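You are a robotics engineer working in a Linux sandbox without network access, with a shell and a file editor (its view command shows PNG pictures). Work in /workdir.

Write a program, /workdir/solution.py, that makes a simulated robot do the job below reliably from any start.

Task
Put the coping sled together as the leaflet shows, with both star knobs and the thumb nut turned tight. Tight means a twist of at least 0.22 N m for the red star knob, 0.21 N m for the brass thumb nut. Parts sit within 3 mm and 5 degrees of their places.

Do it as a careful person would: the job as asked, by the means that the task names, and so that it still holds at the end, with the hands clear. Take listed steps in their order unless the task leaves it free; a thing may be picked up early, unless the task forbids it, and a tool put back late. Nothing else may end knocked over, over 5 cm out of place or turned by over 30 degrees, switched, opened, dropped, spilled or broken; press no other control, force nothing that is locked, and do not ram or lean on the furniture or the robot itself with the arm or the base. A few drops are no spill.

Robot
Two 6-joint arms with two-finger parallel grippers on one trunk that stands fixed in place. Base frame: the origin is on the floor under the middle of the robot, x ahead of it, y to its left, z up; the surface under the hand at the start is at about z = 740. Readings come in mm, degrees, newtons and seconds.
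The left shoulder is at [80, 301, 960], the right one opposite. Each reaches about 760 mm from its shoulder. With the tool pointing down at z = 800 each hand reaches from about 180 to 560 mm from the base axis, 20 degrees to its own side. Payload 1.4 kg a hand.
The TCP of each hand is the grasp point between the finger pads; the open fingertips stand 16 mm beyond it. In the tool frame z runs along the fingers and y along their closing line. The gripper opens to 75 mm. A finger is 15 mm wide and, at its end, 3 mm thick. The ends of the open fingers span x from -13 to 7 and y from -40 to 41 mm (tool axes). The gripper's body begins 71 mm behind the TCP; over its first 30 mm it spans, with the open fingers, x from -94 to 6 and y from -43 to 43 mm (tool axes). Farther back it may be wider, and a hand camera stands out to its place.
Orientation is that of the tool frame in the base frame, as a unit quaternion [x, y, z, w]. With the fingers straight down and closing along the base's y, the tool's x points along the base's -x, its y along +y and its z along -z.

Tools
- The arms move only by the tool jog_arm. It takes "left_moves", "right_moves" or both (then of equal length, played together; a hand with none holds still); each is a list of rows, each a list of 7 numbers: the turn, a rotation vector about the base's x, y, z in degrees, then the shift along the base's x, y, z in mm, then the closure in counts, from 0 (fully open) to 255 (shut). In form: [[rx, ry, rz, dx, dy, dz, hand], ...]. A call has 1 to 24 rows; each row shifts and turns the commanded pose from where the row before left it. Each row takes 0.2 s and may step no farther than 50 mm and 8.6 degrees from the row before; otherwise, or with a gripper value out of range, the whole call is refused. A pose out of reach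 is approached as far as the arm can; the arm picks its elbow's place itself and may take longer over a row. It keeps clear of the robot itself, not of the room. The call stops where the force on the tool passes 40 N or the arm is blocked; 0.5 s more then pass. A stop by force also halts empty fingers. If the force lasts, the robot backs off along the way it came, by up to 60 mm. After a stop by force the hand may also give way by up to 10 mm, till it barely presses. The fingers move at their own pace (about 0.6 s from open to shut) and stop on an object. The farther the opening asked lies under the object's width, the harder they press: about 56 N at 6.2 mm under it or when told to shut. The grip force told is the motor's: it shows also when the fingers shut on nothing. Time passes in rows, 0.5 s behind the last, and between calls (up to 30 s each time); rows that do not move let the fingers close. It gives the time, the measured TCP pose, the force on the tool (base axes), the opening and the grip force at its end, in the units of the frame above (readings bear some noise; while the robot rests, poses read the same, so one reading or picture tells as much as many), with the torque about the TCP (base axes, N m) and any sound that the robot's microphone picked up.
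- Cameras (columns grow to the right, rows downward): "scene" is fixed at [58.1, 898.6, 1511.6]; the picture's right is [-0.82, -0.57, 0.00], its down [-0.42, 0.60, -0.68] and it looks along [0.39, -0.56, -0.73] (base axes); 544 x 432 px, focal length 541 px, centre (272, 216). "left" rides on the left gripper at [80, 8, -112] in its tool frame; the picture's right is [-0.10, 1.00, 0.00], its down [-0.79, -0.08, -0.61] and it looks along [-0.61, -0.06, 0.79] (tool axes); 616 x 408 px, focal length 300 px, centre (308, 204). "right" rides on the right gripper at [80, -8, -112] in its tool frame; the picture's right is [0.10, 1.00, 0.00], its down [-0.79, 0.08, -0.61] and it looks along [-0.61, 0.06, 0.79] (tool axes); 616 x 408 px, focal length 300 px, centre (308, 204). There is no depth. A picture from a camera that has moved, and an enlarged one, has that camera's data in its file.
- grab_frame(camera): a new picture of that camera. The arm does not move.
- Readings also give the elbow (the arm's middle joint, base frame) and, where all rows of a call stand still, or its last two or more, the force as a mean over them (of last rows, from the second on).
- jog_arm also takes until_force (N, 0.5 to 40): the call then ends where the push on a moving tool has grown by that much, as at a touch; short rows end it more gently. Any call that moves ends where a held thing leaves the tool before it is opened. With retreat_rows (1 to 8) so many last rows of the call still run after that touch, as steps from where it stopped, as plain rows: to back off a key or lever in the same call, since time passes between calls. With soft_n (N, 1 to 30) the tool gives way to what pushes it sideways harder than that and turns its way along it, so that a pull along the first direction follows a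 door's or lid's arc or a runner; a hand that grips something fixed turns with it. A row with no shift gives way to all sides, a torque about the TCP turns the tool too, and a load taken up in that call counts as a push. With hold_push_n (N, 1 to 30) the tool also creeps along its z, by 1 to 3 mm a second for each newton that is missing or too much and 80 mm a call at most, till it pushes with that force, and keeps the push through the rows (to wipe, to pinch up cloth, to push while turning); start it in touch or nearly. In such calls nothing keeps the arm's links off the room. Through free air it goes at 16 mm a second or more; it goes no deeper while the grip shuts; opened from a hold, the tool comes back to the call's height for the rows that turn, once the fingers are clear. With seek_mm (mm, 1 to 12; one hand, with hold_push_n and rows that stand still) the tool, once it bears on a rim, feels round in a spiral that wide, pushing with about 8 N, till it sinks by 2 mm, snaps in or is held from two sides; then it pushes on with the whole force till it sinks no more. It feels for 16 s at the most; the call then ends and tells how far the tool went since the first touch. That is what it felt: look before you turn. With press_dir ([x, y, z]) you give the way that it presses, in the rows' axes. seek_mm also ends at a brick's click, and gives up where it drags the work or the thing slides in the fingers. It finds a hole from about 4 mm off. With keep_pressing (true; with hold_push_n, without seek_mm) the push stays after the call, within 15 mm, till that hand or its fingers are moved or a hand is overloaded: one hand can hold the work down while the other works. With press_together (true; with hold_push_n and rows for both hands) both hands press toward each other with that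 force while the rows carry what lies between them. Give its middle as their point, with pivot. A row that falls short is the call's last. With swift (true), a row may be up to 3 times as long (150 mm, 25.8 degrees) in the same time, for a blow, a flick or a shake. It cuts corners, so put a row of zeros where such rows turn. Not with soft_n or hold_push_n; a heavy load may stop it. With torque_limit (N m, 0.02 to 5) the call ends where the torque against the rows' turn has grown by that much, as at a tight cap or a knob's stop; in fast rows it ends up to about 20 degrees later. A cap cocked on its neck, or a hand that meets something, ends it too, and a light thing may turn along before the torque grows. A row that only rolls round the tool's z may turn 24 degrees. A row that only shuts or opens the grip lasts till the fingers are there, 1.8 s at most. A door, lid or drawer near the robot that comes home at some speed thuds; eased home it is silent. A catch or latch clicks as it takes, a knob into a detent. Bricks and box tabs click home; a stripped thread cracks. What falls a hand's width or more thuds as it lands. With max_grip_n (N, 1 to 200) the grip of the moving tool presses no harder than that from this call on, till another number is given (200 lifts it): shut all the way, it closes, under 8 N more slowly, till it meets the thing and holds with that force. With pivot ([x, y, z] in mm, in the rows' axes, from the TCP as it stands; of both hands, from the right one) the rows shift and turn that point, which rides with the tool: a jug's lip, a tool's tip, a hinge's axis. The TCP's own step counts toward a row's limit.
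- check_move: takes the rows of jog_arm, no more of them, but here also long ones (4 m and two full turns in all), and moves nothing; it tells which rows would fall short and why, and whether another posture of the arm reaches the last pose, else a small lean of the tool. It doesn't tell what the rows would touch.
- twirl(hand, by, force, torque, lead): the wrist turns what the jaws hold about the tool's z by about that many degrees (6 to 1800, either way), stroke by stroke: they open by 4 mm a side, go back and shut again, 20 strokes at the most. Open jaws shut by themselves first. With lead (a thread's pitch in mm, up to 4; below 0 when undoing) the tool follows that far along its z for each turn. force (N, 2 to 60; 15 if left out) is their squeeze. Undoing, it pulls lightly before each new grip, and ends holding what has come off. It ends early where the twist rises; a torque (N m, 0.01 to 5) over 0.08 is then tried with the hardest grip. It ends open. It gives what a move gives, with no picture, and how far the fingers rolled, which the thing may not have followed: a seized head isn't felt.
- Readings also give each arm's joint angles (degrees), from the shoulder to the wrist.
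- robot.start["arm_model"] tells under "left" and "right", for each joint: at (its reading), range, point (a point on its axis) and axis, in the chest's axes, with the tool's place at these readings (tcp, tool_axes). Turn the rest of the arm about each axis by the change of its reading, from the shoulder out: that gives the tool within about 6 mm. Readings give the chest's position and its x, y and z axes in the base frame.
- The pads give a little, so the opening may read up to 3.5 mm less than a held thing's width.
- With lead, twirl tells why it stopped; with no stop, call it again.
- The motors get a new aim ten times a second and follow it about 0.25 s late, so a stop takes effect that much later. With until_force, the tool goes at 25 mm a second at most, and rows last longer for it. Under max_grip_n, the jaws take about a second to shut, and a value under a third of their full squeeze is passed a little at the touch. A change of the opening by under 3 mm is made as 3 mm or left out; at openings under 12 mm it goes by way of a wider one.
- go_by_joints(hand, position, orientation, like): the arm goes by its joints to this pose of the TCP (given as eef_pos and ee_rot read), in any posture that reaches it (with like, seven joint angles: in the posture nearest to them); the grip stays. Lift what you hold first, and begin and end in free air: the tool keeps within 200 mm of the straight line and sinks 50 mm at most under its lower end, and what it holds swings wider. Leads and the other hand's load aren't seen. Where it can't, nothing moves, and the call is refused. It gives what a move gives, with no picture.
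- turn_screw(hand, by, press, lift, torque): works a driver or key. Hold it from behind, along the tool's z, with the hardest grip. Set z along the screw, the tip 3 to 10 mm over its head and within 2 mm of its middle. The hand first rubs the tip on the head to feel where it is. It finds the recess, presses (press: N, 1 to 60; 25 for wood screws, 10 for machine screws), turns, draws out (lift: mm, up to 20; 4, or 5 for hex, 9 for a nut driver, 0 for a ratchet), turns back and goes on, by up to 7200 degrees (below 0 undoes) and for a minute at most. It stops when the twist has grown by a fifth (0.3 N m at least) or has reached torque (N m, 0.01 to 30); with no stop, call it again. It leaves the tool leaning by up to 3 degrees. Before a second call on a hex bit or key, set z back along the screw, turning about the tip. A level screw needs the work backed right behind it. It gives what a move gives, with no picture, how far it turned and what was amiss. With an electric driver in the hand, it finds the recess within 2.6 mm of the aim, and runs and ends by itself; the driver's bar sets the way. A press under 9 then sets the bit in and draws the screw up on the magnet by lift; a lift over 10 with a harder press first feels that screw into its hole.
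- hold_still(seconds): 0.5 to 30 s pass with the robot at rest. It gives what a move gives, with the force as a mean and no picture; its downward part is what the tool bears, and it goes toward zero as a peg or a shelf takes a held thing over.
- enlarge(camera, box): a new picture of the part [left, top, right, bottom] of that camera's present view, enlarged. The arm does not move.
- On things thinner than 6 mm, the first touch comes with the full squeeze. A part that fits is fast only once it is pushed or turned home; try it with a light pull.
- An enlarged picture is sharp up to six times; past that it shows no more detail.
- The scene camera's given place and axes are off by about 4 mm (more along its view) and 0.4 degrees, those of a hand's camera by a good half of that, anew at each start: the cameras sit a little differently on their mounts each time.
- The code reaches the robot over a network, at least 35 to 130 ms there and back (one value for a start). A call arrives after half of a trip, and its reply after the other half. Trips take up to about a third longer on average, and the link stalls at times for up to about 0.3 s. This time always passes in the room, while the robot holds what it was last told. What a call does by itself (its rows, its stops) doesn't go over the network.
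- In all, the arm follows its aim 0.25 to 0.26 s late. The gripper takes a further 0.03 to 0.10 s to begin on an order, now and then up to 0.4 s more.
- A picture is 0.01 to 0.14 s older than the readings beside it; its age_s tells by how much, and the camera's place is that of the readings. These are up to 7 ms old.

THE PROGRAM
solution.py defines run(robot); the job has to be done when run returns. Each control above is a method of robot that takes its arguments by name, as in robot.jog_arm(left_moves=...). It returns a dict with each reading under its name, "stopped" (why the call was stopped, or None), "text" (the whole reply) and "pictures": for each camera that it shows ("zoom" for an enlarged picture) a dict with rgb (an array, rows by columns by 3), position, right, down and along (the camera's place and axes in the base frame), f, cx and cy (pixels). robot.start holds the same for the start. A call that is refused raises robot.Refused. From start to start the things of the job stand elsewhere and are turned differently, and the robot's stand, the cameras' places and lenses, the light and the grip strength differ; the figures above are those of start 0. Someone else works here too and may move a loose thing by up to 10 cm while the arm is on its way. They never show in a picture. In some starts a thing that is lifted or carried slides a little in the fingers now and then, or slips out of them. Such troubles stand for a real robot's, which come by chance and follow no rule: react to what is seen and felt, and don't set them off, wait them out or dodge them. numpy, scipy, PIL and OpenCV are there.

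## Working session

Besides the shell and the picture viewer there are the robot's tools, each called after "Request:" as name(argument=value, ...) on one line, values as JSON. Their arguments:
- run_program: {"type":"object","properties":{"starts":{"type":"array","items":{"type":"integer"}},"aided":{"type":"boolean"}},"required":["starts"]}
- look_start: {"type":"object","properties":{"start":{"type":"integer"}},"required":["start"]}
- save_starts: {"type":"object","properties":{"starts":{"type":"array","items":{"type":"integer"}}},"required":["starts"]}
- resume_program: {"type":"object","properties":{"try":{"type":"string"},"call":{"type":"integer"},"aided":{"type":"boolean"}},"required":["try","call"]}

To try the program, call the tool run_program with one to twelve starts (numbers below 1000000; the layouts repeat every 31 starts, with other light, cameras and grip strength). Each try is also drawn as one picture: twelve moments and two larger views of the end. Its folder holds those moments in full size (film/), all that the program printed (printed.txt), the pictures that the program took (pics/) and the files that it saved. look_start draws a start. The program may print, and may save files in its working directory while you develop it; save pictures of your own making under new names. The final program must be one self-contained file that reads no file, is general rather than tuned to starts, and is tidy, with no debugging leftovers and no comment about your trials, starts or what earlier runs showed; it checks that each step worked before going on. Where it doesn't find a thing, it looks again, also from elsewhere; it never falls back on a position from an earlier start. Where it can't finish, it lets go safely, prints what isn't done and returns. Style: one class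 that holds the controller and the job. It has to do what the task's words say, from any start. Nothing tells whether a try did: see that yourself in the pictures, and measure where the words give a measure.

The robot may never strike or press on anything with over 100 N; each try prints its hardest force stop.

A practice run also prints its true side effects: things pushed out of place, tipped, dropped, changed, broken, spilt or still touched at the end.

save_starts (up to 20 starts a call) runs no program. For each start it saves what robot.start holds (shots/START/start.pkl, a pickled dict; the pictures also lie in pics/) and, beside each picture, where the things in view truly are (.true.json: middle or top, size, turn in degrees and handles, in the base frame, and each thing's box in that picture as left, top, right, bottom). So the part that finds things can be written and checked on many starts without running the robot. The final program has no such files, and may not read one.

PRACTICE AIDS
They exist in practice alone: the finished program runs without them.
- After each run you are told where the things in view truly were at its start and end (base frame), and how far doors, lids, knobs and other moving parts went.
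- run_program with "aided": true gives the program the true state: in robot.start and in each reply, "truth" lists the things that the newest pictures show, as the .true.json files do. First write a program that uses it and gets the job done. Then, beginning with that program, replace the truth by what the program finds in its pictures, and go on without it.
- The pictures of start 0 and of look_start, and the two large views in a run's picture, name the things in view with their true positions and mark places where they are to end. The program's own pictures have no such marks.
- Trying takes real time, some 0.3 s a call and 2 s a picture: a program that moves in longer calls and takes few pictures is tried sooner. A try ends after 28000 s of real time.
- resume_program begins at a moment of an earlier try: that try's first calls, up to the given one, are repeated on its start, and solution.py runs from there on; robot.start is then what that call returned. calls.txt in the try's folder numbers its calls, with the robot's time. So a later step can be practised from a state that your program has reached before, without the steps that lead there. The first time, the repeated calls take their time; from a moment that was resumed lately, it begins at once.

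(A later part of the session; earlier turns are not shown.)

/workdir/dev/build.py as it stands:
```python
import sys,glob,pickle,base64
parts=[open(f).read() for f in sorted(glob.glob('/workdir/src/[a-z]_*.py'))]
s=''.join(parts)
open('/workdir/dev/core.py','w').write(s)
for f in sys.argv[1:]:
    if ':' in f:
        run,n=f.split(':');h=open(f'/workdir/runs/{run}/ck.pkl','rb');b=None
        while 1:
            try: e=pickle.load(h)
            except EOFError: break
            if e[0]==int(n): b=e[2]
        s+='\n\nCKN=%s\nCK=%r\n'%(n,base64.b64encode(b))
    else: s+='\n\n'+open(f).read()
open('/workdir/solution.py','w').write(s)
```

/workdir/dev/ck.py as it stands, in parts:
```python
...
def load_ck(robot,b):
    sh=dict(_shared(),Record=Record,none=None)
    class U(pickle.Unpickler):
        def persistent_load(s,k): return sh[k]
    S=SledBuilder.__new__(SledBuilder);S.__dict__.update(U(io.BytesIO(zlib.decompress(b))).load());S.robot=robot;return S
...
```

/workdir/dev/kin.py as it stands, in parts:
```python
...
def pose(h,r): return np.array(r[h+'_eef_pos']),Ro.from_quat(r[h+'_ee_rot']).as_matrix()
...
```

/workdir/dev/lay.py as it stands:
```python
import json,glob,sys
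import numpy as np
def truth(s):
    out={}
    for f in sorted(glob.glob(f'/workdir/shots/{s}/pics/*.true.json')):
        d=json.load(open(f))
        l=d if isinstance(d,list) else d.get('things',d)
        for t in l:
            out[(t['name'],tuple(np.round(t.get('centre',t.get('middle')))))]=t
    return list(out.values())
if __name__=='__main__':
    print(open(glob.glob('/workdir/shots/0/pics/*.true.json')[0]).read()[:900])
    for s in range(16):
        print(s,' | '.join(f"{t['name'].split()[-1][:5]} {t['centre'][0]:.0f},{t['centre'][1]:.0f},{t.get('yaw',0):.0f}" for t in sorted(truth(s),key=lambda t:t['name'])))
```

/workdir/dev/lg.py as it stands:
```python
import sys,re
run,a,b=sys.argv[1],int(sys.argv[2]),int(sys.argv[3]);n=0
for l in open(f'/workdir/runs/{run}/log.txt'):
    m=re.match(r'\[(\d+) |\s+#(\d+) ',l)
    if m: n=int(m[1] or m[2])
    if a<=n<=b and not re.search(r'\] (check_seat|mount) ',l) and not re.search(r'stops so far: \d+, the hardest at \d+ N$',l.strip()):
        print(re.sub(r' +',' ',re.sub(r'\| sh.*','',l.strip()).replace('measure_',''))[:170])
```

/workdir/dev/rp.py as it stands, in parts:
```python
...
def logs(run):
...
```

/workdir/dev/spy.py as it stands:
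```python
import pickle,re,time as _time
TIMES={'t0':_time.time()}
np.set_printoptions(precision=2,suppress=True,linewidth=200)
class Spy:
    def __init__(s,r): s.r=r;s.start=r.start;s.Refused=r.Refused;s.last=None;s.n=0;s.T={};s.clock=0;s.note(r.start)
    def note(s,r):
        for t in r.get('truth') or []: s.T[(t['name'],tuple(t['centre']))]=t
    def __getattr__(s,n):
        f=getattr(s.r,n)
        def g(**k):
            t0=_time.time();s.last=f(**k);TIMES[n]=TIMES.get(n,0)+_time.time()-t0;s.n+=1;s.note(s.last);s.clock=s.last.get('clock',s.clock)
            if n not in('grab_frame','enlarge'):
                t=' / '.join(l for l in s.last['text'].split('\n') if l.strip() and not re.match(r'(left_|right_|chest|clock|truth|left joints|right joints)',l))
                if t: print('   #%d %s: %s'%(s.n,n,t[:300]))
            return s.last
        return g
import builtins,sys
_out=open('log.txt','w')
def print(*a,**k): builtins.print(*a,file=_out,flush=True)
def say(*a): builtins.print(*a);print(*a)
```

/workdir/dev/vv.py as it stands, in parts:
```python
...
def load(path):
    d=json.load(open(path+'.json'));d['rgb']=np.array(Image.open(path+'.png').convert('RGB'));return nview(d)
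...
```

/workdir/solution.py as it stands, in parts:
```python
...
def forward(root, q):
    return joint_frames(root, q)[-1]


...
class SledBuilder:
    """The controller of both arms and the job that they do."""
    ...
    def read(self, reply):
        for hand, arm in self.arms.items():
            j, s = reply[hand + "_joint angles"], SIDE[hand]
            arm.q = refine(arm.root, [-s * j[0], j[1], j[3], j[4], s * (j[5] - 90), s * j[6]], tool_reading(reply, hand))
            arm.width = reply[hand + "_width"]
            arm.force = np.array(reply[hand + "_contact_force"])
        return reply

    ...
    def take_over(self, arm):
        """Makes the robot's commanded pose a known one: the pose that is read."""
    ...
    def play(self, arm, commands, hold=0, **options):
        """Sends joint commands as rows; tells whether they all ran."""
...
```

```bash
cd /workdir && cat dev/ck.py; cat dev/lays.py | head -40; grep -c "out of reach" runs/04[123]*/log.txt | grep -v ":0"; grep -h "out of reach" runs/0[34]*/log.txt | sed 's/#[0-9]*//' | cut -c1-220 | sort | uniq -c | sort -rn | head -20
```

```text
import pickle,io,zlib,base64
def _shared():
    d={k.name:k for k in KINDS};d.update(board=BOARD_SKIN,leaflet=LEAFLET_SKIN,trunk=TRUNK_SKIN);return d
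def dump_ck(S):
    ids={id(v):k for k,v in _shared().items()}
    class P(pickle.Pickler):
        def persistent_id(s,o):
            if id(o) in ids: return ids[id(o)]
            if o is Record: return 'Record'
            if isinstance(o,np.ndarray) and o.ndim==3 and o.shape[0]>100: return 'none'
    f=io.BytesIO();P(f).dump({k:v for k,v in S.__dict__.items() if k!='robot' and not callable(v)});return zlib.compress(f.getvalue())
def load_ck(robot,b):
    sh=dict(_shared(),Record=Record,none=None)
    class U(pickle.Unpickler):
        def persistent_load(s,k): return sh[k]
    S=SledBuilder.__new__(SledBuilder);S.__dict__.update(U(io.BytesIO(zlib.decompress(b))).load());S.robot=robot;return S
def save_ck(S,tag=''):
    with open('ck.pkl','ab') as f: pickle.dump((S.robot.n,tag,dump_ck(S)),f)
def resumed(robot):
    robot=Spy(robot);robot.n=CKN;return load_ck(robot,base64.b64decode(CK))
from vv import *
exec(open('/workdir/dev/ck.py').read())
import lay
NAMES={'guard':GUARD,'block':FENCE,'spacer':SPACER,'bar':BAR,'washer':WASHER,'knob':KNOB,'grip':GRIP,'nut':NUT}
def fix(S):
    for a in S.arms.values(): a.preload=np.zeros(6)
    for p in S.parts: p.__dict__.setdefault('moves',0)
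    return S
def get(s): return fix(load_ck(None,open(f'/workdir/dev/S{s}.bin','rb').read()))
def getck(run,n):
    h=open(f'/workdir/runs/{run}/ck.pkl','rb');b=None
    while 1:
        try: e=pickle.load(h)
        except EOFError: break
        if e[0]==n: b=e[2]
    S=fix(load_ck(None,b))
    for a in S.arms.values(): a.preload=np.zeros(6)
    return S
runs/041_start10/log.txt:1
runs/041_start13/log.txt:1
runs/042_start35/log.txt:1
runs/042_start36/log.txt:1
runs/042_start9/log.txt:1
runs/043_start33/log.txt:1
runs/043_start41/log.txt:2
runs/043_start66/log.txt:2
runs/043_start70/log.txt:2
      7     jog_arm: right hand out of reach, approached as far as the arm can: row 1 (row 1: the arm can't take that pose from this posture; short by 0.0 mm and 3.0 degrees)
      3     jog_arm: right hand out of reach, approached as far as the arm can: row 1 (row 1: the arm can't take that pose from this posture; short by 0.0 mm and 4.0 degrees)
      2     jog_arm: left hand out of reach, approached as far as the arm can: row 1 (row 1: the arm can't take that pose from this posture; short by 0.0 mm and 3.0 degrees)
```

```bash
cd /workdir && cat > /tmp/a.py <<'E'
from lays import *
np.set_printoptions(precision=2,suppress=True,linewidth=200)
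for run in ('043_start66','043_start70'):
    h=open(f'/workdir/runs/{run}/ck.pkl','rb');print(run)
    while 1:
        try: e=pickle.load(h)
        except EOFError: break
        S=load_ck(None,e[2])
        print(e[0],e[1].ljust(6),*[(a.name[0],a.friction[:,0].round(1),a.friction[3:,1].round(1)) for a in S.arms.values()])
E
dev/py /tmp/a.py | sed 's/array//g'; grep -h -B2 "out of reach" runs/04[12]*/log.txt | cut -c1-100
```

```text
043_start66
36 slide  ('l', ([ 0. , -0.4,  0. , -0.2, -0.1, -0.1]), ([1.3, 0.9, 0.9])) ('r', ([-0.1, -0.1, -0.3, -0. , -0. ,  0.1]), ([1.4, 0.9, 1.1]))
50 slide  ('l', ([ 0.1, -0.2, -0.2,  0.1,  0. , -0.1]), ([1.6, 0.9, 0.9])) ('r', ([-0.1, -0.2, -0.3, -0.1, -0. , -0. ]), ([1.4, 0.9, 0.9]))
50 guard  ('l', ([ 0.1, -0.2, -0.2,  0.1,  0. , -0.1]), ([1.6, 0.9, 0.9])) ('r', ([-0.1, -0.2, -0.3, -0.1, -0. , -0. ]), ([1.4, 0.9, 0.9]))
112 block  ('l', ([ 0.2, -0.6, -0.6,  0.1, -0.1, -0.4]), ([1.5, 1.1, 0.7])) ('r', ([-0.1, -0.2, -0.3, -0.1, -0. , -0. ]), ([1.4, 0.9, 0.9]))
155 block  ('l', ([ 0.1, -0.5, -0.2,  0.1,  0. , -0.2]), ([1.6, 0.9, 0.8])) ('r', ([-0.1, -0.2, -0.3, -0.1, -0. , -0. ]), ([1.4, 0.9, 0.9]))
200 spacer ('l', ([ 0.1, -0.5, -0.1,  0.2,  0. , -0.2]), ([1.4, 1. , 0.8])) ('r', ([-0.1, -0.2, -0.3, -0.1, -0. , -0. ]), ([1.4, 0.9, 0.9]))
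231 spacer ('l', ([-0. , -0.4,  0. ,  0. ,  0. , -0. ]), ([1.6, 1. , 0.9])) ('r', ([-0.1, -0.2, -0.3, -0.1, -0. , -0. ]), ([1.4, 0.9, 0.9]))
262 bar    ('l', ([ 0.1, -0.4, -0. ,  0. ,  0. , -0. ]), ([1.6, 1. , 0.9])) ('r', ([-0.1, -0.2, -0.3, -0.1, -0. , -0. ]), ([1.4, 0.9, 0.9]))
298 washer ('l', ([ 0.2, -0.4, -0.3,  0.2, -0.1, -0.1]), ([1.4, 0.9, 0.9])) ('r', ([-0.1, -0.2, -0.3, -0.1, -0. , -0. ]), ([1.4, 0.9, 0.9]))
349 washer ('l', ([ 0.2, -0.3, -0.1, -0.1, -0. , -0.1]), ([1.4, 0.9, 1. ])) ('r', ([-0.1, -0.3, -0.3,  0. ,  0. ,  0.1]), ([1.4, 1. , 0.9]))
383 knob   ('l', ([ 0.2, -0.1, -0.3, -0.1, -0. ,  0.1]), ([1.4, 0.9, 0.8])) ('r', ([-0.2, -0.2, -0.5, -0.1, -0. , -0.1]), ([1.5, 1. , 0.8]))
563 knob   ('l', ([ 0.3,  0.1, -0.1, -0.3, -0. , -0.3]), ([1.1, 0.9, 0.7])) ('r', ([-0.2, -0.1, -0.4, -0.2,  0.1, -0.1]), ([1.4, 0.9, 0.8]))
755 grip   ('l', ([ 0.1,  0. ,  0. , -0.6,  0.3, -0.1]), ([1. , 0.7, 1. ])) ('r', ([-0.2, -0. , -0.5, -0.2,  0. , -0.1]), ([1.4, 0.9, 0.8]))
791 nut    ('l', ([ 0. , -0.2,  0.3, -0.6, -0. , -0.1]), ([1. , 0.9, 1. ])) ('r', ([ 0.4, -0.8, -0.3,  0.3, -0.6, -1.2]), ([0.8, 1. , 1.3]))
043_start70
36 slide  ('l', ([ 0.1, -0.1, -0.3,  0.1, -0.1,  0.1]), ([1.1, 1. , 0.7])) ('r', ([-0.1, -0.1, -0.2,  0.1, -0. ,  0.1]), ([0.9, 0.8, 1.1]))
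49 slide  ('l', ([ 0.1, -0.1, -0.5,  0.2, -0. , -0.2]), ([1.2, 0.9, 0.8])) ('r', ([-0. , -0.1, -0.2, -0. ,  0. , -0. ]), ([0.9, 0.8, 1. ]))
49 guard  ('l', ([ 0.1, -0.1, -0.5,  0.2, -0. , -0.2]), ([1.2, 0.9, 0.8])) ('r', ([-0. , -0.1, -0.2, -0. ,  0. , -0. ]), ([0.9, 0.8, 1. ]))
93 block  ('l', ([ 0.2, -0.4, -0.3,  0. , -0.1,  0.1]), ([1.4, 1.1, 0.8])) ('r', ([-0. , -0.1, -0.2, -0. ,  0. , -0. ]), ([0.9, 0.8, 1. ]))
129 block  ('l', ([ 0.2, -0.3, -0.3,  0.1, -0. , -0.1]), ([1.3, 1. , 0.6])) ('r', ([-0. , -0.1, -0.2, -0. ,  0. , -0. ]), ([0.9, 0.8, 1. ]))
174 spacer ('l', ([ 0.1, -0.4, -0.2,  0.1, -0. ,  0.1]), ([1.3, 1. , 0.6])) ('r', ([-0. , -0.1, -0.2, -0. ,  0. , -0. ]), ([0.9, 0.8, 1. ]))
205 spacer ('l', ([-0.1, -0.5,  0.1,  0. ,  0.2,  0. ]), ([1.4, 1. , 0.6])) ('r', ([-0. , -0.1, -0.2, -0. ,  0. , -0. ]), ([0.9, 0.8, 1. ]))
247 bar    ('l', ([-0.1, -0.3, -0.1, -0. ,  0.1,  0. ]), ([1.3, 0.9, 0.6])) ('r', ([-0.1, -0.2, -0.4, -0. , -0. ,  0.1]), ([0.9, 0.8, 0.9]))
286 washer ('l', ([-0.1, -0.4, -0.3, -0. ,  0.1,  0.2]), ([1.3, 1. , 0.7])) ('r', ([-0.1, -0.2, -0.3, -0.1,  0. ,  0.1]), ([0.9, 0.8, 1. ]))
318 washer ('l', ([-0.1, -0.4, -0.5,  0. ,  0.1,  0.2]), ([1.3, 1.1, 0.6])) ('r', ([-0.1, -0.2, -0.3, -0.1,  0. ,  0.1]), ([0.9, 0.8, 1. ]))
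357 knob   ('l', ([-0.1, -0.3, -0.3, -0.1,  0.2,  0.3]), ([1.2, 1.2, 0.7])) ('r', ([-0.2, -0.2, -0.1, -0.1,  0.1,  0. ]), ([0.9, 0.8, 1. ]))
580 knob   ('l', ([-0.2, -0. , -0.1, -0.4,  0.1,  0.2]), ([1. , 1. , 0.8])) ('r', ([-0.1, -0.3, -0.3, -0. ,  0.1, -0. ]), ([0.9, 0.7, 1. ]))
801 grip   ('l', ([-0.2, -0.3,  0.1, -0.6, -0.1,  0. ]), ([0.8, 1.2, 1.1])) ('r', ([ 0. , -0.8,  0.2, -0.2,  0. , -0.6]), ([1.3, 0.9, 1.7]))
846 nut    ('l', ([-0.2, -0.3,  0.1, -0.6, -0.1,  0. ]), ([0.8, 1.2, 1.1])) ('r', ([ 0. , -0.4, -0.3, -0. ,  0.1, -0. ]), ([1.1, 0.7, 1.1]))
[206 262s] lower True 2.7
[206 262s] thread_on True
   #207 jog_arm: right hand out of reach, approached as far as the arm can: row 1 (row 1: the arm ca
--
[577 796s] inspect [-0.5  0.1 35.8  0.4  0.5 -0.3] sh 0.90/0.88 n 76 d [ -0.4  -0.3 -12.1   0.1   0.
[592 827s] stroke False h -0.3 from 415 to 235 w 36.4: 0.09/0.07 0.01/0.01 0.08/0.08 0.11/0.11 0.02/
   #593 jog_arm: left hand out of reach, approached as far as the arm can: row 1 (row 1: the arm can
--
[548 592s] enter True
[549 594s] thread_on True
   #550 jog_arm: right hand out of reach, approached as far as the arm can: row 1 (row 1: the arm ca
--
[531 565s] enter True
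[532 567s] thread_on True
   #533 jog_arm: right hand out of reach, approached as far as the arm can: row 1 (row 1: the arm ca
--
[130 173s] lower True 0.7
[130 173s] thread_on True
   #131 jog_arm: left hand out of reach, approached as far as the arm can: row 1 (row 1: the arm can
```

```bash
cd /workdir && sed -n '590,598p;820,827p' runs/043_start66/calls.txt; sed -n '685,690p' runs/043_start70/calls.txt; grep -h "go_by_joints" runs/043*/log.txt | cut -c1-200 | sed 's/#[0-9]*//' | sort | uniq -c | sort -rn | head; grep -hi "refus" runs/043*/calls.txt | head
```

```text
590 819.7 s grab_frame
591 819.8 s enlarge
592 821.7 s jog_arm
593 823.6 s jog_arm
594 824.4 s go_by_joints
595 825.1 s jog_arm
596 826.5 s jog_arm
597 833.0 s jog_arm
598 837.1 s jog_arm
820 1211.5 s grab_frame
821 1211.6 s enlarge
822 1213.4 s jog_arm
823 1215.3 s jog_arm
824 1216.0 s go_by_joints
825 1216.8 s jog_arm
826 1218.2 s jog_arm
827 1221.4 s jog_arm
685 997.5 s jog_arm
686 999.1 s jog_arm
687 1001.0 s jog_arm
688 1001.8 s go_by_joints
689 1002.6 s jog_arm
690 1002.7 s grab_frame
      1 mounted 12 {'t0': 4622, 'go_by_joints': 1, 'jog_arm': 3822, 'grab_frame': 224, 'enlarge': 272} cpu 159
      1 mounted 12 {'t0': 4300, 'go_by_joints': 11, 'jog_arm': 3327, 'grab_frame': 205, 'enlarge': 266} cpu 342
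      1 mounted 12 {'t0': 3907, 'go_by_joints': 4, 'jog_arm': 3078, 'grab_frame': 208, 'enlarge': 268} cpu 191
      1 mounted 12 {'t0': 3780, 'go_by_joints': 4, 'jog_arm': 3015, 'grab_frame': 190, 'enlarge': 240} cpu 175
      1 mounted 12 {'t0': 3764, 'go_by_joints': 4, 'jog_arm': 3023, 'grab_frame': 197, 'enlarge': 239} cpu 167
      1 mounted 12 {'t0': 3739, 'go_by_joints': 18, 'jog_arm': 2962, 'grab_frame': 201, 'enlarge': 237} cpu 166
      1 mounted 12 {'t0': 3712, 'go_by_joints': 6, 'jog_arm': 2883, 'grab_frame': 201, 'enlarge': 255} cpu 191
      1 mounted 12 {'t0': 3682, 'go_by_joints': 3, 'jog_arm': 2924, 'grab_frame': 192, 'enlarge': 238} cpu 154
      1 mounted 12 {'t0': 3672, 'go_by_joints': 20, 'jog_arm': 2879, 'grab_frame': 199, 'enlarge': 249} cpu 175
      1 mounted 12 {'t0': 3589, 'go_by_joints': 9, 'jog_arm': 2856, 'grab_frame': 191, 'enlarge': 226} cpu 160
```

```bash
cd /workdir && cp solution.py /tmp/sol_043.py && cp -r src /tmp/src_043 && cat > dev/t30.py <<'E'
def run(robot):
    S=SledBuilder(Spy(robot));a=S.arms['right'];s=-1
    S.take_over(a)
    def probe(tag):
        c=a.command.copy();d=np.array([2,4,4,5,5,5.]);r=[]
        for sg in (1,-1):
            S.play(a,[c+sg*d*.5,c+sg*d,c+sg*d],hold=3);r.append(a.command-a.q)
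        S.play(a,[c],hold=3)
        say(tag,'bias',((r[0]+r[1])/2).round(2),'fr',((r[0]-r[1])/2).round(2))
    probe('start')
    for sg in (1,-1):
        q=a.q+sg*np.array([2,4,4,4,4,4.]);pose=forward(a.root,q)
        S.read(S.robot.go_by_joints(hand=a.name,position=pose[:3,3].tolist(),orientation=Rotation.from_matrix(pose[:3,:3]).as_quat().tolist(),like=[float(x) for x in (-s*q[0],q[1],0,q[2],q[3],90+s*q[4],s*q[5])]))
        say('asked-read',(q-a.q).round(2));a.command=q.copy();probe('as requested')
        S.take_over(a);probe('after take_over')
E
python3 dev/build.py dev/spy.py dev/t30.py && python3 -m py_compile solution.py && echo ok
```

```text
ok
```

Request:
run_program(starts=[66])

```text
start 66: the program ran to its end; ended at 32 s after 20 calls; force stops 0; side effects: none; picture: runs/044_start66/film.png
truly, at the start (base frame, mm): green sled base middle [504.0, 78.0, 787.0], turned -109.0 degrees; cherry fence block middle [347.0, 251.0, 749.0], turned 173.0 degrees; black spacer middle [357.0, -105.0, 747.0], turned -65.0 degrees; thick steel washer middle [585.0, -126.0, 759.0], turned -96.0 degrees; cherry fence block middle [456.0, 289.0, 749.0], turned -31.0 degrees; black spacer middle [339.0, 44.0, 747.0], turned -18.0 degrees; thick steel washer middle [579.0, -185.0, 759.0], turned -96.0 degrees; blue clamp bar middle [396.0, 416.0, 745.0], turned -18.0 degrees; walnut grip middle [513.0, -199.0, 775.0], turned -99.0 degrees; orange chip guard middle [612.0, 412.0, 761.0], turned 61.0 degrees; red star knob middle [609.0, -290.0, 752.0], turned 125.0 degrees; red star knob middle [418.0, -113.0, 752.0], turned -116.0 degrees; brass thumb nut middle [411.0, -210.0, 748.0], turned 23.0 degrees
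truly, at the end (base frame, mm): green sled base middle [504.0, 78.0, 787.0], turned -109.0 degrees; cherry fence block middle [347.0, 251.0, 749.0], turned 173.0 degrees; black spacer middle [357.0, -105.0, 747.0], turned -65.0 degrees; thick steel washer middle [585.0, -126.0, 759.0], turned -96.0 degrees; cherry fence block middle [456.0, 289.0, 749.0], turned -31.0 degrees; black spacer middle [339.0, 44.0, 747.0], turned -18.0 degrees; thick steel washer middle [579.0, -185.0, 759.0], turned -96.0 degrees; blue clamp bar middle [396.0, 416.0, 745.0], turned -18.0 degrees; walnut grip middle [513.0, -199.0, 775.0], turned -99.0 degrees; orange chip guard middle [612.0, 412.0, 761.0], turned 61.0 degrees; red star knob middle [609.0, -290.0, 752.0], turned 125.0 degrees; red star knob middle [418.0, -113.0, 752.0], turned -116.0 degrees; brass thumb nut middle [411.0, -210.0, 748.0], turned 23.0 degrees; red rosette middle [265.0, -860.0, 753.0], turned 180.0 degrees
start bias [ 0.05 -0.05 -0.16 -0.03 -0.16 -0.01] fr [0.42 1.   0.9  1.42 1.03 0.89]
asked-read [0.3  0.63 0.81 1.56 1.26 1.34]
as requested bias [-0.07 -0.27  0.06 -0.09 -0.02  0.16] fr [0.42 0.96 0.95 1.37 0.84 0.87]
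after take_over bias [ 0.07 -0.06  0.08 -0.17  0.05  0.01] fr [0.32 0.89 0.95 1.46 0.98 0.75]
asked-read [-0.35 -0.86 -1.1  -1.62 -1.45 -1.61]
as requested bias [ 0.19 -0.25  0.06 -0.28 -0.07 -0.3 ] fr [0.39 0.94 0.85 1.41 0.87 0.81]
after take_over bias [ 0.01 -0.15 -0.18 -0.12 -0.09  0.01] fr [0.58 0.88 1.01 1.41 0.79 0.93]
```

```bash
cd /workdir && cat > dev/tw.py <<'E'
from rp import *
import re,sys
for run in sys.argv[1:]:
    L=logs(run);ns=sorted(L);print(run)
    def st(n):
        k=[m for m in ns if m>n];return L[k[min(2,len(k)-1)]]['state'][:3] if k else L[ns[-1]]['state'][:3]
    prev=None
    for l in open(f'/workdir/runs/{run}/log.txt'):
        m=re.match(r'\[(\d+) ',l)
        if '] plan_strokes' in l: print(' ',l.strip()[:70]);prev=st(int(m[1]));line=''
        if '] stroke' in l:
            T=[float(x.split('/')[0]) for x in l.split(': ')[1].split()];s=st(int(m[1]));d=s-prev;prev=s
            line+=' | h%s %d,%d d(%.0f %.0f %.1f)'%(l.split()[5],100*np.median(T),100*max(T),*d)
        if '] screw_down' in l: print('   ',line)
E
dev/py dev/tw.py 043_start70 043_start37 043_start74 043_start40
```

```text
043_start70
  [408 481s] plan_strokes ('left', 15, 444.0, 234.0, 3.8)
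     | h7.7 9,11 d(-1 0 0.2) | h6.3 7,9 d(-0 -1 -0.0) | h5.6 8,9 d(-1 0 0.4) | h4.8 5,7 d(-1 0 0.2) | h4.3 7,11 d(-1 0 0.9) | h3.3 10,14 d(-1 -0 0.1) | h3.1 5,16 d(-1 0 0.8) | h2.4 7,12 d(-1 -0 0.2) | h1.8 10,13 d(-1 -0 0.4) | h1.0 8,11 d(-1 -0 0.3) | h0.5 8,12 d(-1 -0 0.2) | h-0.1 8,34 d(-1 -1 0.4) | h-0.9 34,38 d(-4 2 -2.6)
  [614 854s] plan_strokes ('right', 15, 516.0, 300.0, 3.6)
     | h7.2 9,23 d(1 -1 0.3) | h6.9 21,26 d(0 -0 0.1) | h6.2 9,22 d(0 -1 -0.0) | h5.8 22,30 d(-1 -0 0.1) | h4.8 21,28 d(-1 -1 -0.1) | h4.4 -10,-8 d(-1 -1 -0.1) | h3.5 -12,-6 d(-1 -0 0.0) | h3.1 -11,-10 d(-1 -1 0.1) | h2.3 -12,-10 d(-0 -1 0.0) | h1.6 -13,-8 d(-1 -2 0.0) | h0.7 -13,1 d(-0 -1 -0.2) | h0.1 21,44 d(-3 -6 -29.4)
  [876 1295s] plan_strokes ('right', 15, 510.0, 300.0, 3.8)
     | h8.0 0,3 d(0 -0 0.1) | h8.1 0,4 d(-0 -0 0.1) | h7.4 1,6 d(-0 -0 0.1) | h6.8 2,5 d(-0 -0 0.1) | h6.1 2,6 d(-0 -0 0.0) | h5.4 4,9 d(-0 -0 0.1) | h4.6 3,13 d(-0 -0 0.0) | h3.8 6,9 d(-0 -0 0.1) | h3.1 6,12 d(0 -1 0.1) | h2.4 4,9 d(-0 -0 0.1) | h1.7 25,44 d(-0 1 0.3)
043_start37
  [434 506s] plan_strokes ('left', 15, 456.0, 246.0, 3.8)
     | h7.1 2,3 d(1 -1 -0.6) | h6.8 5,10 d(0 -1 -0.5) | h6.2 8,14 d(0 -1 -0.0) | h5.4 6,8 d(1 -1 -0.5) | h4.9 10,12 d(1 -0 0.0) | h4.2 6,12 d(0 -1 -0.3) | h3.6 7,10 d(-1 -0 0.3) | h3.0 7,11 d(1 -0 -0.3) | h2.3 8,12 d(0 -2 -0.1) | h1.8 11,15 d(0 -1 -0.2) | h1.1 7,13 d(0 -2 0.1) | h0.5 9,14 d(-0 -2 -0.2) | h-0.0 25,42 d(1 2 -1.3)
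  [639 868s] plan_strokes ('left', 15, 444.0, 228.0, 3.6)
     | h7.7 6,8 d(-1 -1 -0.0) | h6.7 6,11 d(-1 -1 -0.1) | h6.1 6,13 d(-1 -1 -0.2) | h5.4 9,12 d(-1 -1 -0.1) | h4.9 6,9 d(-0 -0 0.0) | h4.3 6,12 d(-1 -1 -0.1) | h3.9 6,9 d(-1 -1 -0.2) | h3.3 2,5 d(-1 -0 -0.6) | h2.6 4,8 d(-1 -1 -0.1) | h1.9 5,16 d(-2 -2 -0.2) | h1.3 4,10 d(-2 -1 -0.5) | h0.7 12,48 d(-1 -3 -1.0)
  [908 1283s] plan_strokes ('left', 15, 432.0, 216.0, 4.6)
     | h8.2 2,4 d(-1 1 -0.2) | h7.4 -1,2 d(-0 0 -0.0) | h6.7 0,4 d(-1 0 0.1) | h6.0 2,7 d(-1 0 -0.1) | h5.2 2,2 d(-1 0 -0.5) | h4.6 1,6 d(-1 0 -0.3) | h3.8 -1,3 d(-1 -1 -0.8) | h3.2 0,4 d(-2 0 -0.3) | h2.5 0,4 d(-1 0 -0.9) | h1.8 -1,5 d(-2 -0 -0.7) | h1.0 30,44 d(-0 -0 -0.8)
043_start74
  [441 477s] plan_strokes ('right', 15, 504.0, 294.0, 3.8)
     | h6.8 7,8 d(1 0 0.8) | h6.8 4,6 d(1 0 0.5) | h6.2 8,12 d(2 0 0.9) | h5.4 4,13 d(-0 -1 0.1) | h3.9 4,6 d(1 -1 0.2) | h3.4 8,8 d(1 -0 0.5) | h2.6 7,11 d(1 -1 -0.3) | h2.1 10,15 d(1 -2 -0.3) | h1.5 9,13 d(1 -2 0.1) | h0.9 6,16 d(0 -1 0.1) | h0.1 8,14 d(1 -2 -0.1) | h-0.4 10,20 d(1 -2 0.4) | h-1.0 32,40 d(1 2 -1.1)
  [670 856s] plan_strokes ('left', 15, 432.0, 222.0, 4.8)
     | h7.3 -28,-21 d(2 -0 -1.1) | h7.4 -23,-21 d(5 2 -3.5) | h6.7 -22,2 d(-3 2 -3.6) | h6.3 2,11 d(-1 0 -0.2) | h5.5 3,5 d(0 0 0.1) | h4.9 5,8 d(1 -0 -0.2) | h4.3 2,5 d(-0 0 0.1) | h3.7 2,4 d(1 0 -0.2) | h3.0 3,8 d(1 1 -0.5) | h2.4 5,9 d(1 1 -0.6) | h1.8 3,6 d(0 1 -0.1) | h1.2 1,9 d(-0 1 -0.0) | h0.6 23,42 d(0 2 0.1)
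  [945 1328s] plan_strokes ('left', 15, 444.0, 234.0, 3.8)
     | h7.7 2,6 d(0 1 -0.6) | h7.8 3,5 d(2 1 -0.7) | h7.3 4,7 d(1 0 -0.5) | h6.3 5,8 d(1 0 -0.2) | h5.5 2,9 d(1 0 -0.7) | h4.8 3,11 d(0 0 -0.3) | h4.0 6,9 d(1 0 -0.7) | h2.8 7,11 d(0 -0 -0.1) | h2.0 7,9 d(-0 -0 0.1) | h1.2 9,10 d(-0 -1 -0.0) | h-0.2 8,42 d(1 1 -0.6)
043_start40
  [484 578s] plan_strokes ('left', 15, 456.0, 246.0, 3.8)
     | h7.7 9,14 d(-1 -1 -0.2) | h6.6 9,10 d(-1 -1 0.3) | h5.6 6,8 d(-0 -1 0.1) | h5.3 4,8 d(-1 -0 0.8) | h4.5 8,12 d(-1 -1 -0.0) | h4.0 6,9 d(-1 -1 0.3) | h3.2 6,8 d(-0 -1 0.2) | h2.7 5,8 d(-1 -0 0.8) | h2.0 5,8 d(-1 -1 0.8) | h1.3 4,8 d(-1 -1 0.6) | h0.8 4,7 d(-1 -2 0.5) | h0.2 5,8 d(-1 -2 0.7) | h-0.5 28,45 d(-0 2 -1.1)
  [718 996s] plan_strokes ('left', 15, 444.0, 234.0, 3.8)
     | h8.3 5,7 d(-2 -1 -0.1) | h6.3 5,8 d(-1 -1 -0.5) | h5.6 5,9 d(-0 -1 -0.1) | h4.9 6,8 d(0 -1 -0.0) | h4.3 9,11 d(-2 -3 -1.5) | h3.7 6,11 d(-1 -1 -0.2) | h3.1 7,16 d(0 -2 0.2) | h2.4 9,11 d(-0 -2 0.3) | h1.9 9,10 d(-2 -3 -1.0) | h1.2 13,19 d(-0 -4 -0.4) | h0.6 12,21 d(-1 -3 -0.7) | h-0.1 13,18 d(0 -2 -0.0) | h-0.7 26,43 d(1 1 -0.4)
  [1090 1685s] plan_strokes ('left', 15, 426.0, 228.0, 5.0)
     | h8.7 6,10 d(-1 -1 0.9) | h8.0 6,11 d(-0 -1 0.1) | h7.3 9,12 d(-0 -0 0.1) | h6.7 7,9 d(-0 -0 -0.0) | h5.9 8,13 d(-0 -0 0.0) | h5.3 6,8 d(-0 -0 -0.1) | h4.5 6,7 d(-0 0 0.0) | h3.9 6,9 d(-1 -0 -0.2) | h3.2 8,10 d(-1 -1 -0.2) | h2.4 5,10 d(-0 -0 -0.3) | h1.7 3,20 d(0 0 -0.2) | h1.0 28,50 d(7 -1 -7.9)
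```

```bash
cd /workdir && python3 dev/lg.py 043_start40 649 690 | cut -c1-150; echo ...; python3 dev/lg.py 043_start40 906 1005 | cut -c1-150; cat src/d_models.py | sed -n 1,201p
```

```text
[649 887s] inspect [ 0.2 -0.4 42.6 0.1 -0.4 0.2] sh 0.94/0.92 n 83 d [ 0.4 -0.1 -5.4 0.3 -0.3 0.2]
[649 887s] choose knob r t45 c21.2 relay
True [ [ 724. -244. 739.] 60 h 306 to [430. -40. 740.] 108
[653 907s] loose sh 0.98/0.99 n 95 d [ 0.2 0.5 0.2 -3. 3.7 2.4]
[655 910s] loose sh 0.81/0.89 n 81 d [ 0.1 0.3 0.7 -1.6 4.4 2.2]
[657 913s] held False w 0.0 sh 0.81/0.89 n 81 d [ 0.1 0.3 0.7 -1.6 4.4 2.2]
[659 916s] take False
[659 916s] choose knob r t45 c24.6 relay
True [ [ 715. -240. 742.] 60 h 306 to [430. -40. 740.] 108
[662 928s] loose sh 0.94/0.97 n 92 d [-0.2 0.1 -0.5 -1.4 1.9 5.7]
[665 930s] loose sh 0.91/0.95 n 91 d [-0.1 0.2 0.2 -9.8 12.4 2.9]
[667 934s] held False w 0.0 sh 0.91/0.95 n 91 d [-0.1 0.2 0.2 -9.8 12.4 2.9]
[669 936s] take False
[669 936s] choose knob r t50k12 c27.7 relay
True [ [ 714. -240. 743.] 60 h 270 to [430. -40. 740.] 72
[673 946s] loose sh 0.95/0.95 n 90 d [ 0.2 0.2 -0.1 -10.6 29.9 2.6]
[675 948s] loose sh 0.77/0.88 n 73 d [-0.3 0.1 -0.5 -0.7 4.8 2.2]
[678 951s] held True w 37.4 sh 0.80/0.87 n 73 d [ 0.2 0. -2.9 0. 4.1 0.8]
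[680 953s] held True w 37.4 sh 0.79/0.87 n 72 d [ 0. 0. -0.2 -0. 0.3 0.1]
[680 953s] take True
[682 956s] held True w 37.4 sh 0.83/0.91 n 85 d [-0.6 -0.3 -1.3 0.2 -0.8 0.1]
[687 962s] loose sh 0.92/0.92 n 86 d [ 0.1 0.5 -2.4 0. 4.2 1.8]
[687 962s] choose knob l t15 c2.7
True [ [430. -41. 742.] 70 h 234 to [457. 154. 799.] 104
...
[906 1337s] inspect [ -0.1 0.3 -17.6 -0.1 -0.3 0.6] sh 0.97/0.93 n 84 d [-0.2 0.2 6.4 -0. -0.3 0.6]
[906 1337s] choose grip r t70 c47.0 relay
True [ [ 785. -156. 738.] 0 h 15 to [410. -60. 740.] 60
[911 1368s] loose sh 1.00/1.00 n 92 d [ -0.3 -0. 0. -1.9 -11.8 0.9]
[913 1371s] loose sh 1.00/1.00 n 104 d [-0.2 -0.1 0. -1.1 1.4 1.6]
[915 1374s] held False w 0.0 sh 1.00/1.00 n 104 d [-0.2 -0.1 0. -1.1 1.4 1.6]
[917 1378s] take False
[917 1378s] choose grip r t70 c44.1 relay
True [ [ 778. -167. 742.] 0 h 0 to [410. -60. 740.] 75
[920 1402s] loose sh 0.99/0.99 n 137 d [-0.5 0.3 -0. -5.6 -3.5 2.3]
[922 1404s] loose sh 0.99/0.98 n 70 d [-0.4 -0.1 0. -4.2 0.5 1.7]
[924 1408s] held False w 0.0 sh 0.99/0.98 n 70 d [-0.4 -0.1 0. -4.2 0.5 1.7]
[926 1411s] take False
[926 1411s] choose grip r t70 c49.0 relay
True [ [ 779. -170. 742.] 0 h 15 to [410. -60. 740.] 60
[929 1435s] loose sh 1.00/1.00 n 136 d [-0.4 0.1 0. -6.5 -0.8 4.5]
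[931 1438s] loose sh 0.85/0.90 n 58 d [-0.2 -0.3 0. -6.1 -2.2 1.7]
[933 1441s] held False w 0.0 sh 0.85/0.90 n 58 d [-0.2 -0.3 0. -6.1 -2.2 1.7]
[935 1445s] take False
[935 1445s] choose grip r t70 c49.9 relay
True [ [ 783. -168. 742.] 0 h 0 to [410. -60. 740.] 75
[939 1469s] loose sh 0.14/0.09 n 10 d [ 0.1 0. -0. 3.9 4.8 -1.2]
[939 1469s] search walnut grip False
[939 1469s] take False
[939 1469s] choose NONE walnut grip
[980 1537s] look_round True [465. 129. -86.]
[980 1537s] choose grip r t70 c57.2 relay
True [ [ 785. -166. 739.] 0 h 15 to [430. -60. 740.] 60
[984 1576s] loose sh 1.00/1.00 n 96 d [-0. -0. 0. -6.4 -1.6 1. ]
[986 1578s] loose sh 1.00/1.00 n 102 d [ 0. -0.1 -0. -1.2 1.4 1.5]
[989 1581s] held True w 31.2 sh 0.98/0.97 n 129 d [-0. 0. 0. -0. -0. 0.]
[991 1583s] held True w 31.2 sh 0.97/0.96 n 127 d [-0. 0.1 0. 0. 0. 0. ]
[991 1583s] take True
[993 1586s] held True w 31.2 sh 0.89/0.89 n 116 d [ 0.1 -0.2 -0. 0.3 0.1 0. ]
[998 1592s] loose sh 0.95/0.96 n 76 d [-0. -0. -0. -8.5 -4.1 4.1]
[998 1592s] choose grip l t25 c3.8
True [ [434. -62. 744.] 60 h 255 to [451. 50. 752.] 94
[1002 1604s] loose sh 0.99/1.00 n 130 d [ 0. 0.6 0. -0.7 0.9 0.9]
[1004 1606s] loose sh 1.00/1.00 n 136 d [ 0.6 0.2 0. -1.4 0.5 0.4]


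# ---------------------------------------------------------------- the hand and the things of the job

# Limits of log(red / green), log(green / blue) and log(brightest), all relative to the table's wood.
COLOURS = {
    "wood": ((-0.05, 0.06), (-0.07, 0.09), (-0.9, 0.6)),
    "woody": ((-0.05, 0.16), (-0.08, 0.3), (-1.2, 1)),
    "green": ((-2, -0.22), (-0.3, 0.3), (-2.2, 0.1)),
    "dark": ((-0.35, 0.12), (-0.75, 0.02), (-4, -0.62)),
    "shade": ((-2, 0.1), (-0.7, 0.4), (-4, -0.85)),
    "white": ((-0.2, -0.04), (-0.35, -0.1), (-0.6, 1)),
    "cherry": ((0.27, 0.55), (0.02, 0.36), (-1.4, 0.4)),
    "orange": ((0.35, 1.5), (0.33, 3), (-1.4, 0.7)),
    "warm": ((0.16, 1.5), (-0.25, 3), (-2, 0.7)),
    "red": ((0.5, 3), (-0.45, 0.2), (-2, 0.3)),
    "blue": ((-3, -0.28), (-3, -0.42), (-2.2, 0.5)),
    "slate": ((-0.6, -0.08), (-0.6, -0.08), (-2.5, -0.2)),
    "walnut": ((0.1, 0.38), (-0.17, 0.22), (-2.2, -0.55)),
    "brass": ((-0.02, 0.38), (0.28, 3), (-1.8, 0.8)),
    "steel": ((-0.25, -0.04), (-0.42, -0.12), (-1.4, 0.6)),
}


def finger(side):
    """A finger's two blades, with its inner face at y = 0."""
    tip = [(x, y, 15) for x in (6, -6.3) for y in (0, 2.7)]
    waist = [(x, y, -11) for x in (6, -26) for y in (0, 7.25)]
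    root = [(x, y, z) for x, z in ((6, -51), (6, -67), (-57, -49), (-57, -67)) for y in (2.5, 23.8)]
    return np.array(tip + waist) * (1, side, 1), np.array(waist + root) * (1, side, 1)


OPEN_FINGERS = join(*[hull(blade + (0, side * 37.5, 0), 1.5) for side in (1, -1) for blade in finger(side)])
FINGERS = {side: [solid(blade) for blade in finger(side)]
           + block((-94, -57), sorted((0, side * 22)), (-67, -47)).solids for side in (1, -1)}
HOUSING = block((-94, 8), (-48, 48), (-101, -57)).solids
WRIST = block((-82, -6), (-38, 38), (-205, -100)).solids + block((-10, 90), (-14, 14), (-134, -116)).solids + [
    solid([(x, y, z) for x, z in ((91, -103.5), (107.5, -124.8), (85.4, -141.8), (69, -120.5)) for y in (-23, 23)])]


def hand_solids(opening):
    return HOUSING + [body for side in (1, -1) for body in moved(FINGERS[side], shift(0, side * opening / 2))]


def stud(x, y, top):
    tip = lathe([(4, top - 16), (4, top - 1.9), (3.05, top)], (x, y), METAL, 16, 2.2)
    return join(piece(tip.edges[np.abs(tip.edges[:, 2] - top + 2) < 1], tip.rings), holes([(x, y)], 3.05, top, 16),
                piece(solids=lathe([(4, 12), (4, top - 2), (3, top)], (x, y)).solids))


def pin(x, y):
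    tip = lathe([(3, 12), (3, PIN_TOP - 1.2), (1.85, PIN_TOP)], (x, y), METAL, 12, 99)
    return join(piece(tip.edges[tip.edges[:, 2] == PIN_TOP], solids=tip.solids), holes([(x, y)], 3, PIN_TOP - 1.2, 12))


STUDS = {"A": (-95, -12, 74.8), "B": (0, -12, 74.8), "C": (78, -20, 95.2)}
PINS, PIN_TOP = [(-95, -50), (-95, 26), (0, -50), (0, 26), (-60, 60), (60, 60)], 24.0
LETTERING = np.array([[(x, y, 12) for x in np.arange(40, 112, 1.5)] for y in (-66, -64, -62, -60)])
BASE = join(block((-125, 125), (-75, 75), (0, 12), step=4), *[stud(*s) for s in STUDS.values()], *[pin(*p) for p in PINS])
BASE_SKIN = skin(BASE.solids)
PEG_HEIGHT = 17.0
BOARD_SKIN = skin(join(block((-55, 55), (-22, 22), (0, 10)),
                       *[lathe([(8, 10), (8, PEG_HEIGHT - 1)], (x, 0)) for x in (-30, 30)]).solids)
TRUNK_SKIN = skin(block((100, 166), (-440, 440), (60, 118)).solids, 12)
LEAFLET_SKIN = skin([solid([(x, y, z) for x in (-210, 210) for y, z in ((0, 0), (130, 266), (193, 0))])], 12)


def kind(name, colour, shape, period, width, tips, pinch, place=0.0, lead=0.0, rim=None):
    """A sort of part, which looks the same after a turn by period (0: by any turn).

    It is that wide between the fingers. They close along its y on y = place, lead mm short of its middle,
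    with their tips and the middle of their touch at those heights. Rim is its colour seen at a slant.
    """
    span = np.abs(shape.edges[shape.edges[:, 12] == HOLE, 0]).max(initial=0) * (period > 100)
    extent = np.ptp(np.vstack([body.points for body in shape.solids]), axis=0)
    return Record(name=name, colour=colour, rim=rim or colour, shape=shape, period=period, width=width, tips=tips,
                  pinch=pinch, place=place, lead=lead, skin=skin(shape.solids), height=extent[2],
                  span=span, radius=norm(extent) / 2, area=np.sort(extent)[1:].prod())


GUARD = kind("chip guard", "orange", join(
    block((-85, 85), (-10.65, 9), (0, 5.7)), block((-85, 85), (8.6, 14.15), (0, 41.8), group=WALL),
    holes([(-60, 0), (60, 0)], 3.55, 5.7)), 360, 6, 20, 31, place=11.4, lead=20, rim="warm")
FENCE = kind("fence block", "cherry", join(
    block((-54, 54), (-13, 13), (0, 18), 0.35), holes([(0, 0)], 4.6, 18), holes([(-38, 0), (38, 0)], 3.5, 18)),
    180, 26, 3, 11, rim="warm")
SPACER = kind("spacer", "dark", join(
    lathe([(9.5, 0), (10, 0.5), (10, 13.5), (9.5, 14)]), holes([(0, 0)], 4.55, 14)), 0, 20, 2.5, 8, rim="shade")
BAR = kind("clamp bar", "blue", join(
    block((-66, 66), (-15, 15), (0, 10), 0.25), holes([(-47.5, 0), (47.5, 0)], 4.7, 10)), 180, 30, 2, 6,
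    rim="blue slate")
WASHER = kind("washer", "steel", join(
    lathe([(13.5, 0), (14, 0.5), (14, 4.5), (13.5, 5)], group=METAL), holes([(0, 0)], 4.5, 5),
    piece(circle((0, 0), 13.8, 4.8, (0, 1), (1, 0), FACE))), 0, 28, -2, 2.5)
KNOB = kind("star knob", "red", join(
    star([(16.8, 10.1), (18.4, 12), (18.4, 21), (16.8, 23.1)], 2.5), lathe([(10.2, 0), (10.2, 10.1)])), 72, 37.5, 10, 17)
GRIP = kind("walnut grip", "walnut", join(
    lathe([(17.8, 0), (17.8, 5.1), (13.5, 12.4), (16.4, 30), (16.45, 57.8), (12.6, 70)], splits=(2,)),
    holes([(0, 0)], 4.55, 70)), 0, 33, 33, 45)
NUT = kind("thumb nut", "brass", join(
    lathe([(14, 6.3), (14.5, 6.8), (14.5, 14.3), (13.6, 15.7)]), lathe([(8.7, 0), (8.7, 6.3)]), holes([(0, 0)], 4.35, 15.7)),
    0, 28.6, 4.5, 10.5)
STUD = kind("stud", "steel", lathe([(4, 12), (4, STUDS["B"][2])]), 0, 8, 30, 42)
KINDS = (GUARD, FENCE, SPACER, BAR, WASHER, KNOB, GRIP, NUT)

# The leaflet's order: each part's kind and its seat on the base.
STEPS = [(GUARD, shift(0, 60, 12)),
         *[(FENCE, shift(x, -12, 12) @ turn("z", 90)) for x in (-95, 0)],
         *[(SPACER, shift(x, -12, 30)) for x in (-95, 0)],
         (BAR, shift(-47.5, -12, 44)),
         *[(WASHER, shift(x, -12, 54)) for x in (-95, 0)],
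         *[(KNOB, shift(x, -12, 59)) for x in (-95, 0)],
         (GRIP, shift(78, -20, 12)),
         (NUT, shift(78, -20, 82))]
SLED_SKIN = np.vstack([BASE_SKIN] + [apply(seat, kind.skin) for kind, seat in STEPS])

THREADED, PITCH = (KNOB, NUT), 1.25
TIGHT = 0.38  # N m, a good margin over what is asked
BEARING = 8.0  # N, with which the hand holds the base down while it tightens
HOVER, ROOM = 50.0, 24.0
TILTS = {15: 0.0, 5: 1.5, 25: 0.7, 35: 2.5, 45: 5.0}  # each with the cost of using it
STRETCHES = {50: 7.0, 55: 9.0, 60: 11.0, 65: 13.0, 70: 15.0}
RELAY_COST = 4.0
FAILED_NEAR = np.array([15, 15, 15, 25, 25, 25])  # tool poses this near to one that has failed cost more
# Where the hands look from: swing and reach from the shoulder, height, yaw and tilt; mirrored for the right arm.
STATIONS = ((30, 300, 250, 30, 0), (25, 420, 200, 10, 5), (-10, 300, 250, -10, 0), (-15, 430, 190, -40, 10),
            (-45, 380, 220, -20, 0), (-40, 420, 200, -75, 0), (5, 200, 250, 30, -10))
MORE_STATIONS = ((50, 380, 220, 50, 5), (5, 500, 190, 5, 20), (-30, 500, 190, -30, 20), (10, 330, 170, 70, 0),
                 (-25, 280, 200, -90, -10))


def tips_at(kind, tilt):
    """How high the fingertips take a part: higher than usual where the camera would touch the table."""
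    t = np.radians(tilt)
    return max(kind.tips, 101.5 * np.sin(t) - 140.3 * np.cos(t) + 7)


def grasp_on(kind, heading, tilt):
    """The tool's pose in a part's frame."""
    t = np.radians(tilt)
    height = tips_at(kind, tilt) + 15.5 * np.cos(t) + 6 * np.sin(t)
    back = kind.lead + (10 if tilt in STRETCHES else (height - kind.pinch) * np.tan(t))
    return shift(0, kind.place, height) @ turn("z", heading) @ tool_pose((-back, 0, 0), 0, tilt)


def swung(kind, heading, skew):
    """How a part swings round when the fingers shut on it askew."""
    pivot = shift(0, kind.place) @ turn("z", heading) @ shift(-kind.lead, 0)
    return pivot @ turn("z", skew) @ inv(pivot)


def opening_for(kind, skew=0):
    return min(kind.width + 16 + 0.8 * abs(skew), 71)


def hover_over(kind, tool):
    """Where the tool waits before a grasp, so that its camera has the whole part in view."""
    slant = max(180 - lean_of(tool) - 28, 0)
    back = unit(tool[:3, 0] * (1, 1, 0)) * max(0.4 * kind.radius * (kind.period > 100), slant)
    return shift(back + (0, 0, HOVER - 0.4 * slant)) @ tool


def nearest_twin(kind, pose, other, seated=False):
    """Of the turns of a part about its axis that look the same, or sit the same, the one nearest to another pose."""
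    angle = yaw_of(inv(pose) @ other)
    return pose @ turn("z", angle - (wrap(angle, kind.period) if kind.period > 100 * seated else 0))


def entries(seat):
    """The heights over its seat at which a part meets the tips of its studs and of its pins."""
    tips = [top for x, y, top in STUDS.values() if abs(y - seat[1, 3]) < 1 and abs(x - seat[0, 3]) < 50][:1]
    return [top - seat[2, 3] for top in tips + [PIN_TOP] * int(seat[2, 3] < PIN_TOP and seat[0, 3] < 50)]


def footprint(x, y):
    """Points that cover a rectangle with those half sizes."""
    return np.array([(a, b, 0) for a in np.linspace(-x, x, int(x / 5)) for b in np.linspace(-y, y, int(y / 5))])


def strain(span):
    """The cost of fine work that far from the shoulder."""
    return np.maximum(span - 490, 0) / 12


def cheapest(ways):
    return min(ways, key=lambda way: way.cost, default=Record(cost=np.inf))


def least(options):
    return min((cost for cost, _, _ in options.values()), default=40)


def link(starts, ends, part, target):
    """The cheapest carry that takes a part with one set of options and leaves it at a target with another."""
    return cheapest(Record(part=part, cost=cost + ends[key][0], hand=key[0], tilt=key[1], heading=heading, skew=skew,
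                           seated=False, target=target @ turn("z", ends[key][1] - heading))
                    for key, (cost, heading, skew) in starts.items() if key in ends)


def closure_for(opening):
    return int(np.clip(255 * (1 - opening / 75), 0, 255))
```

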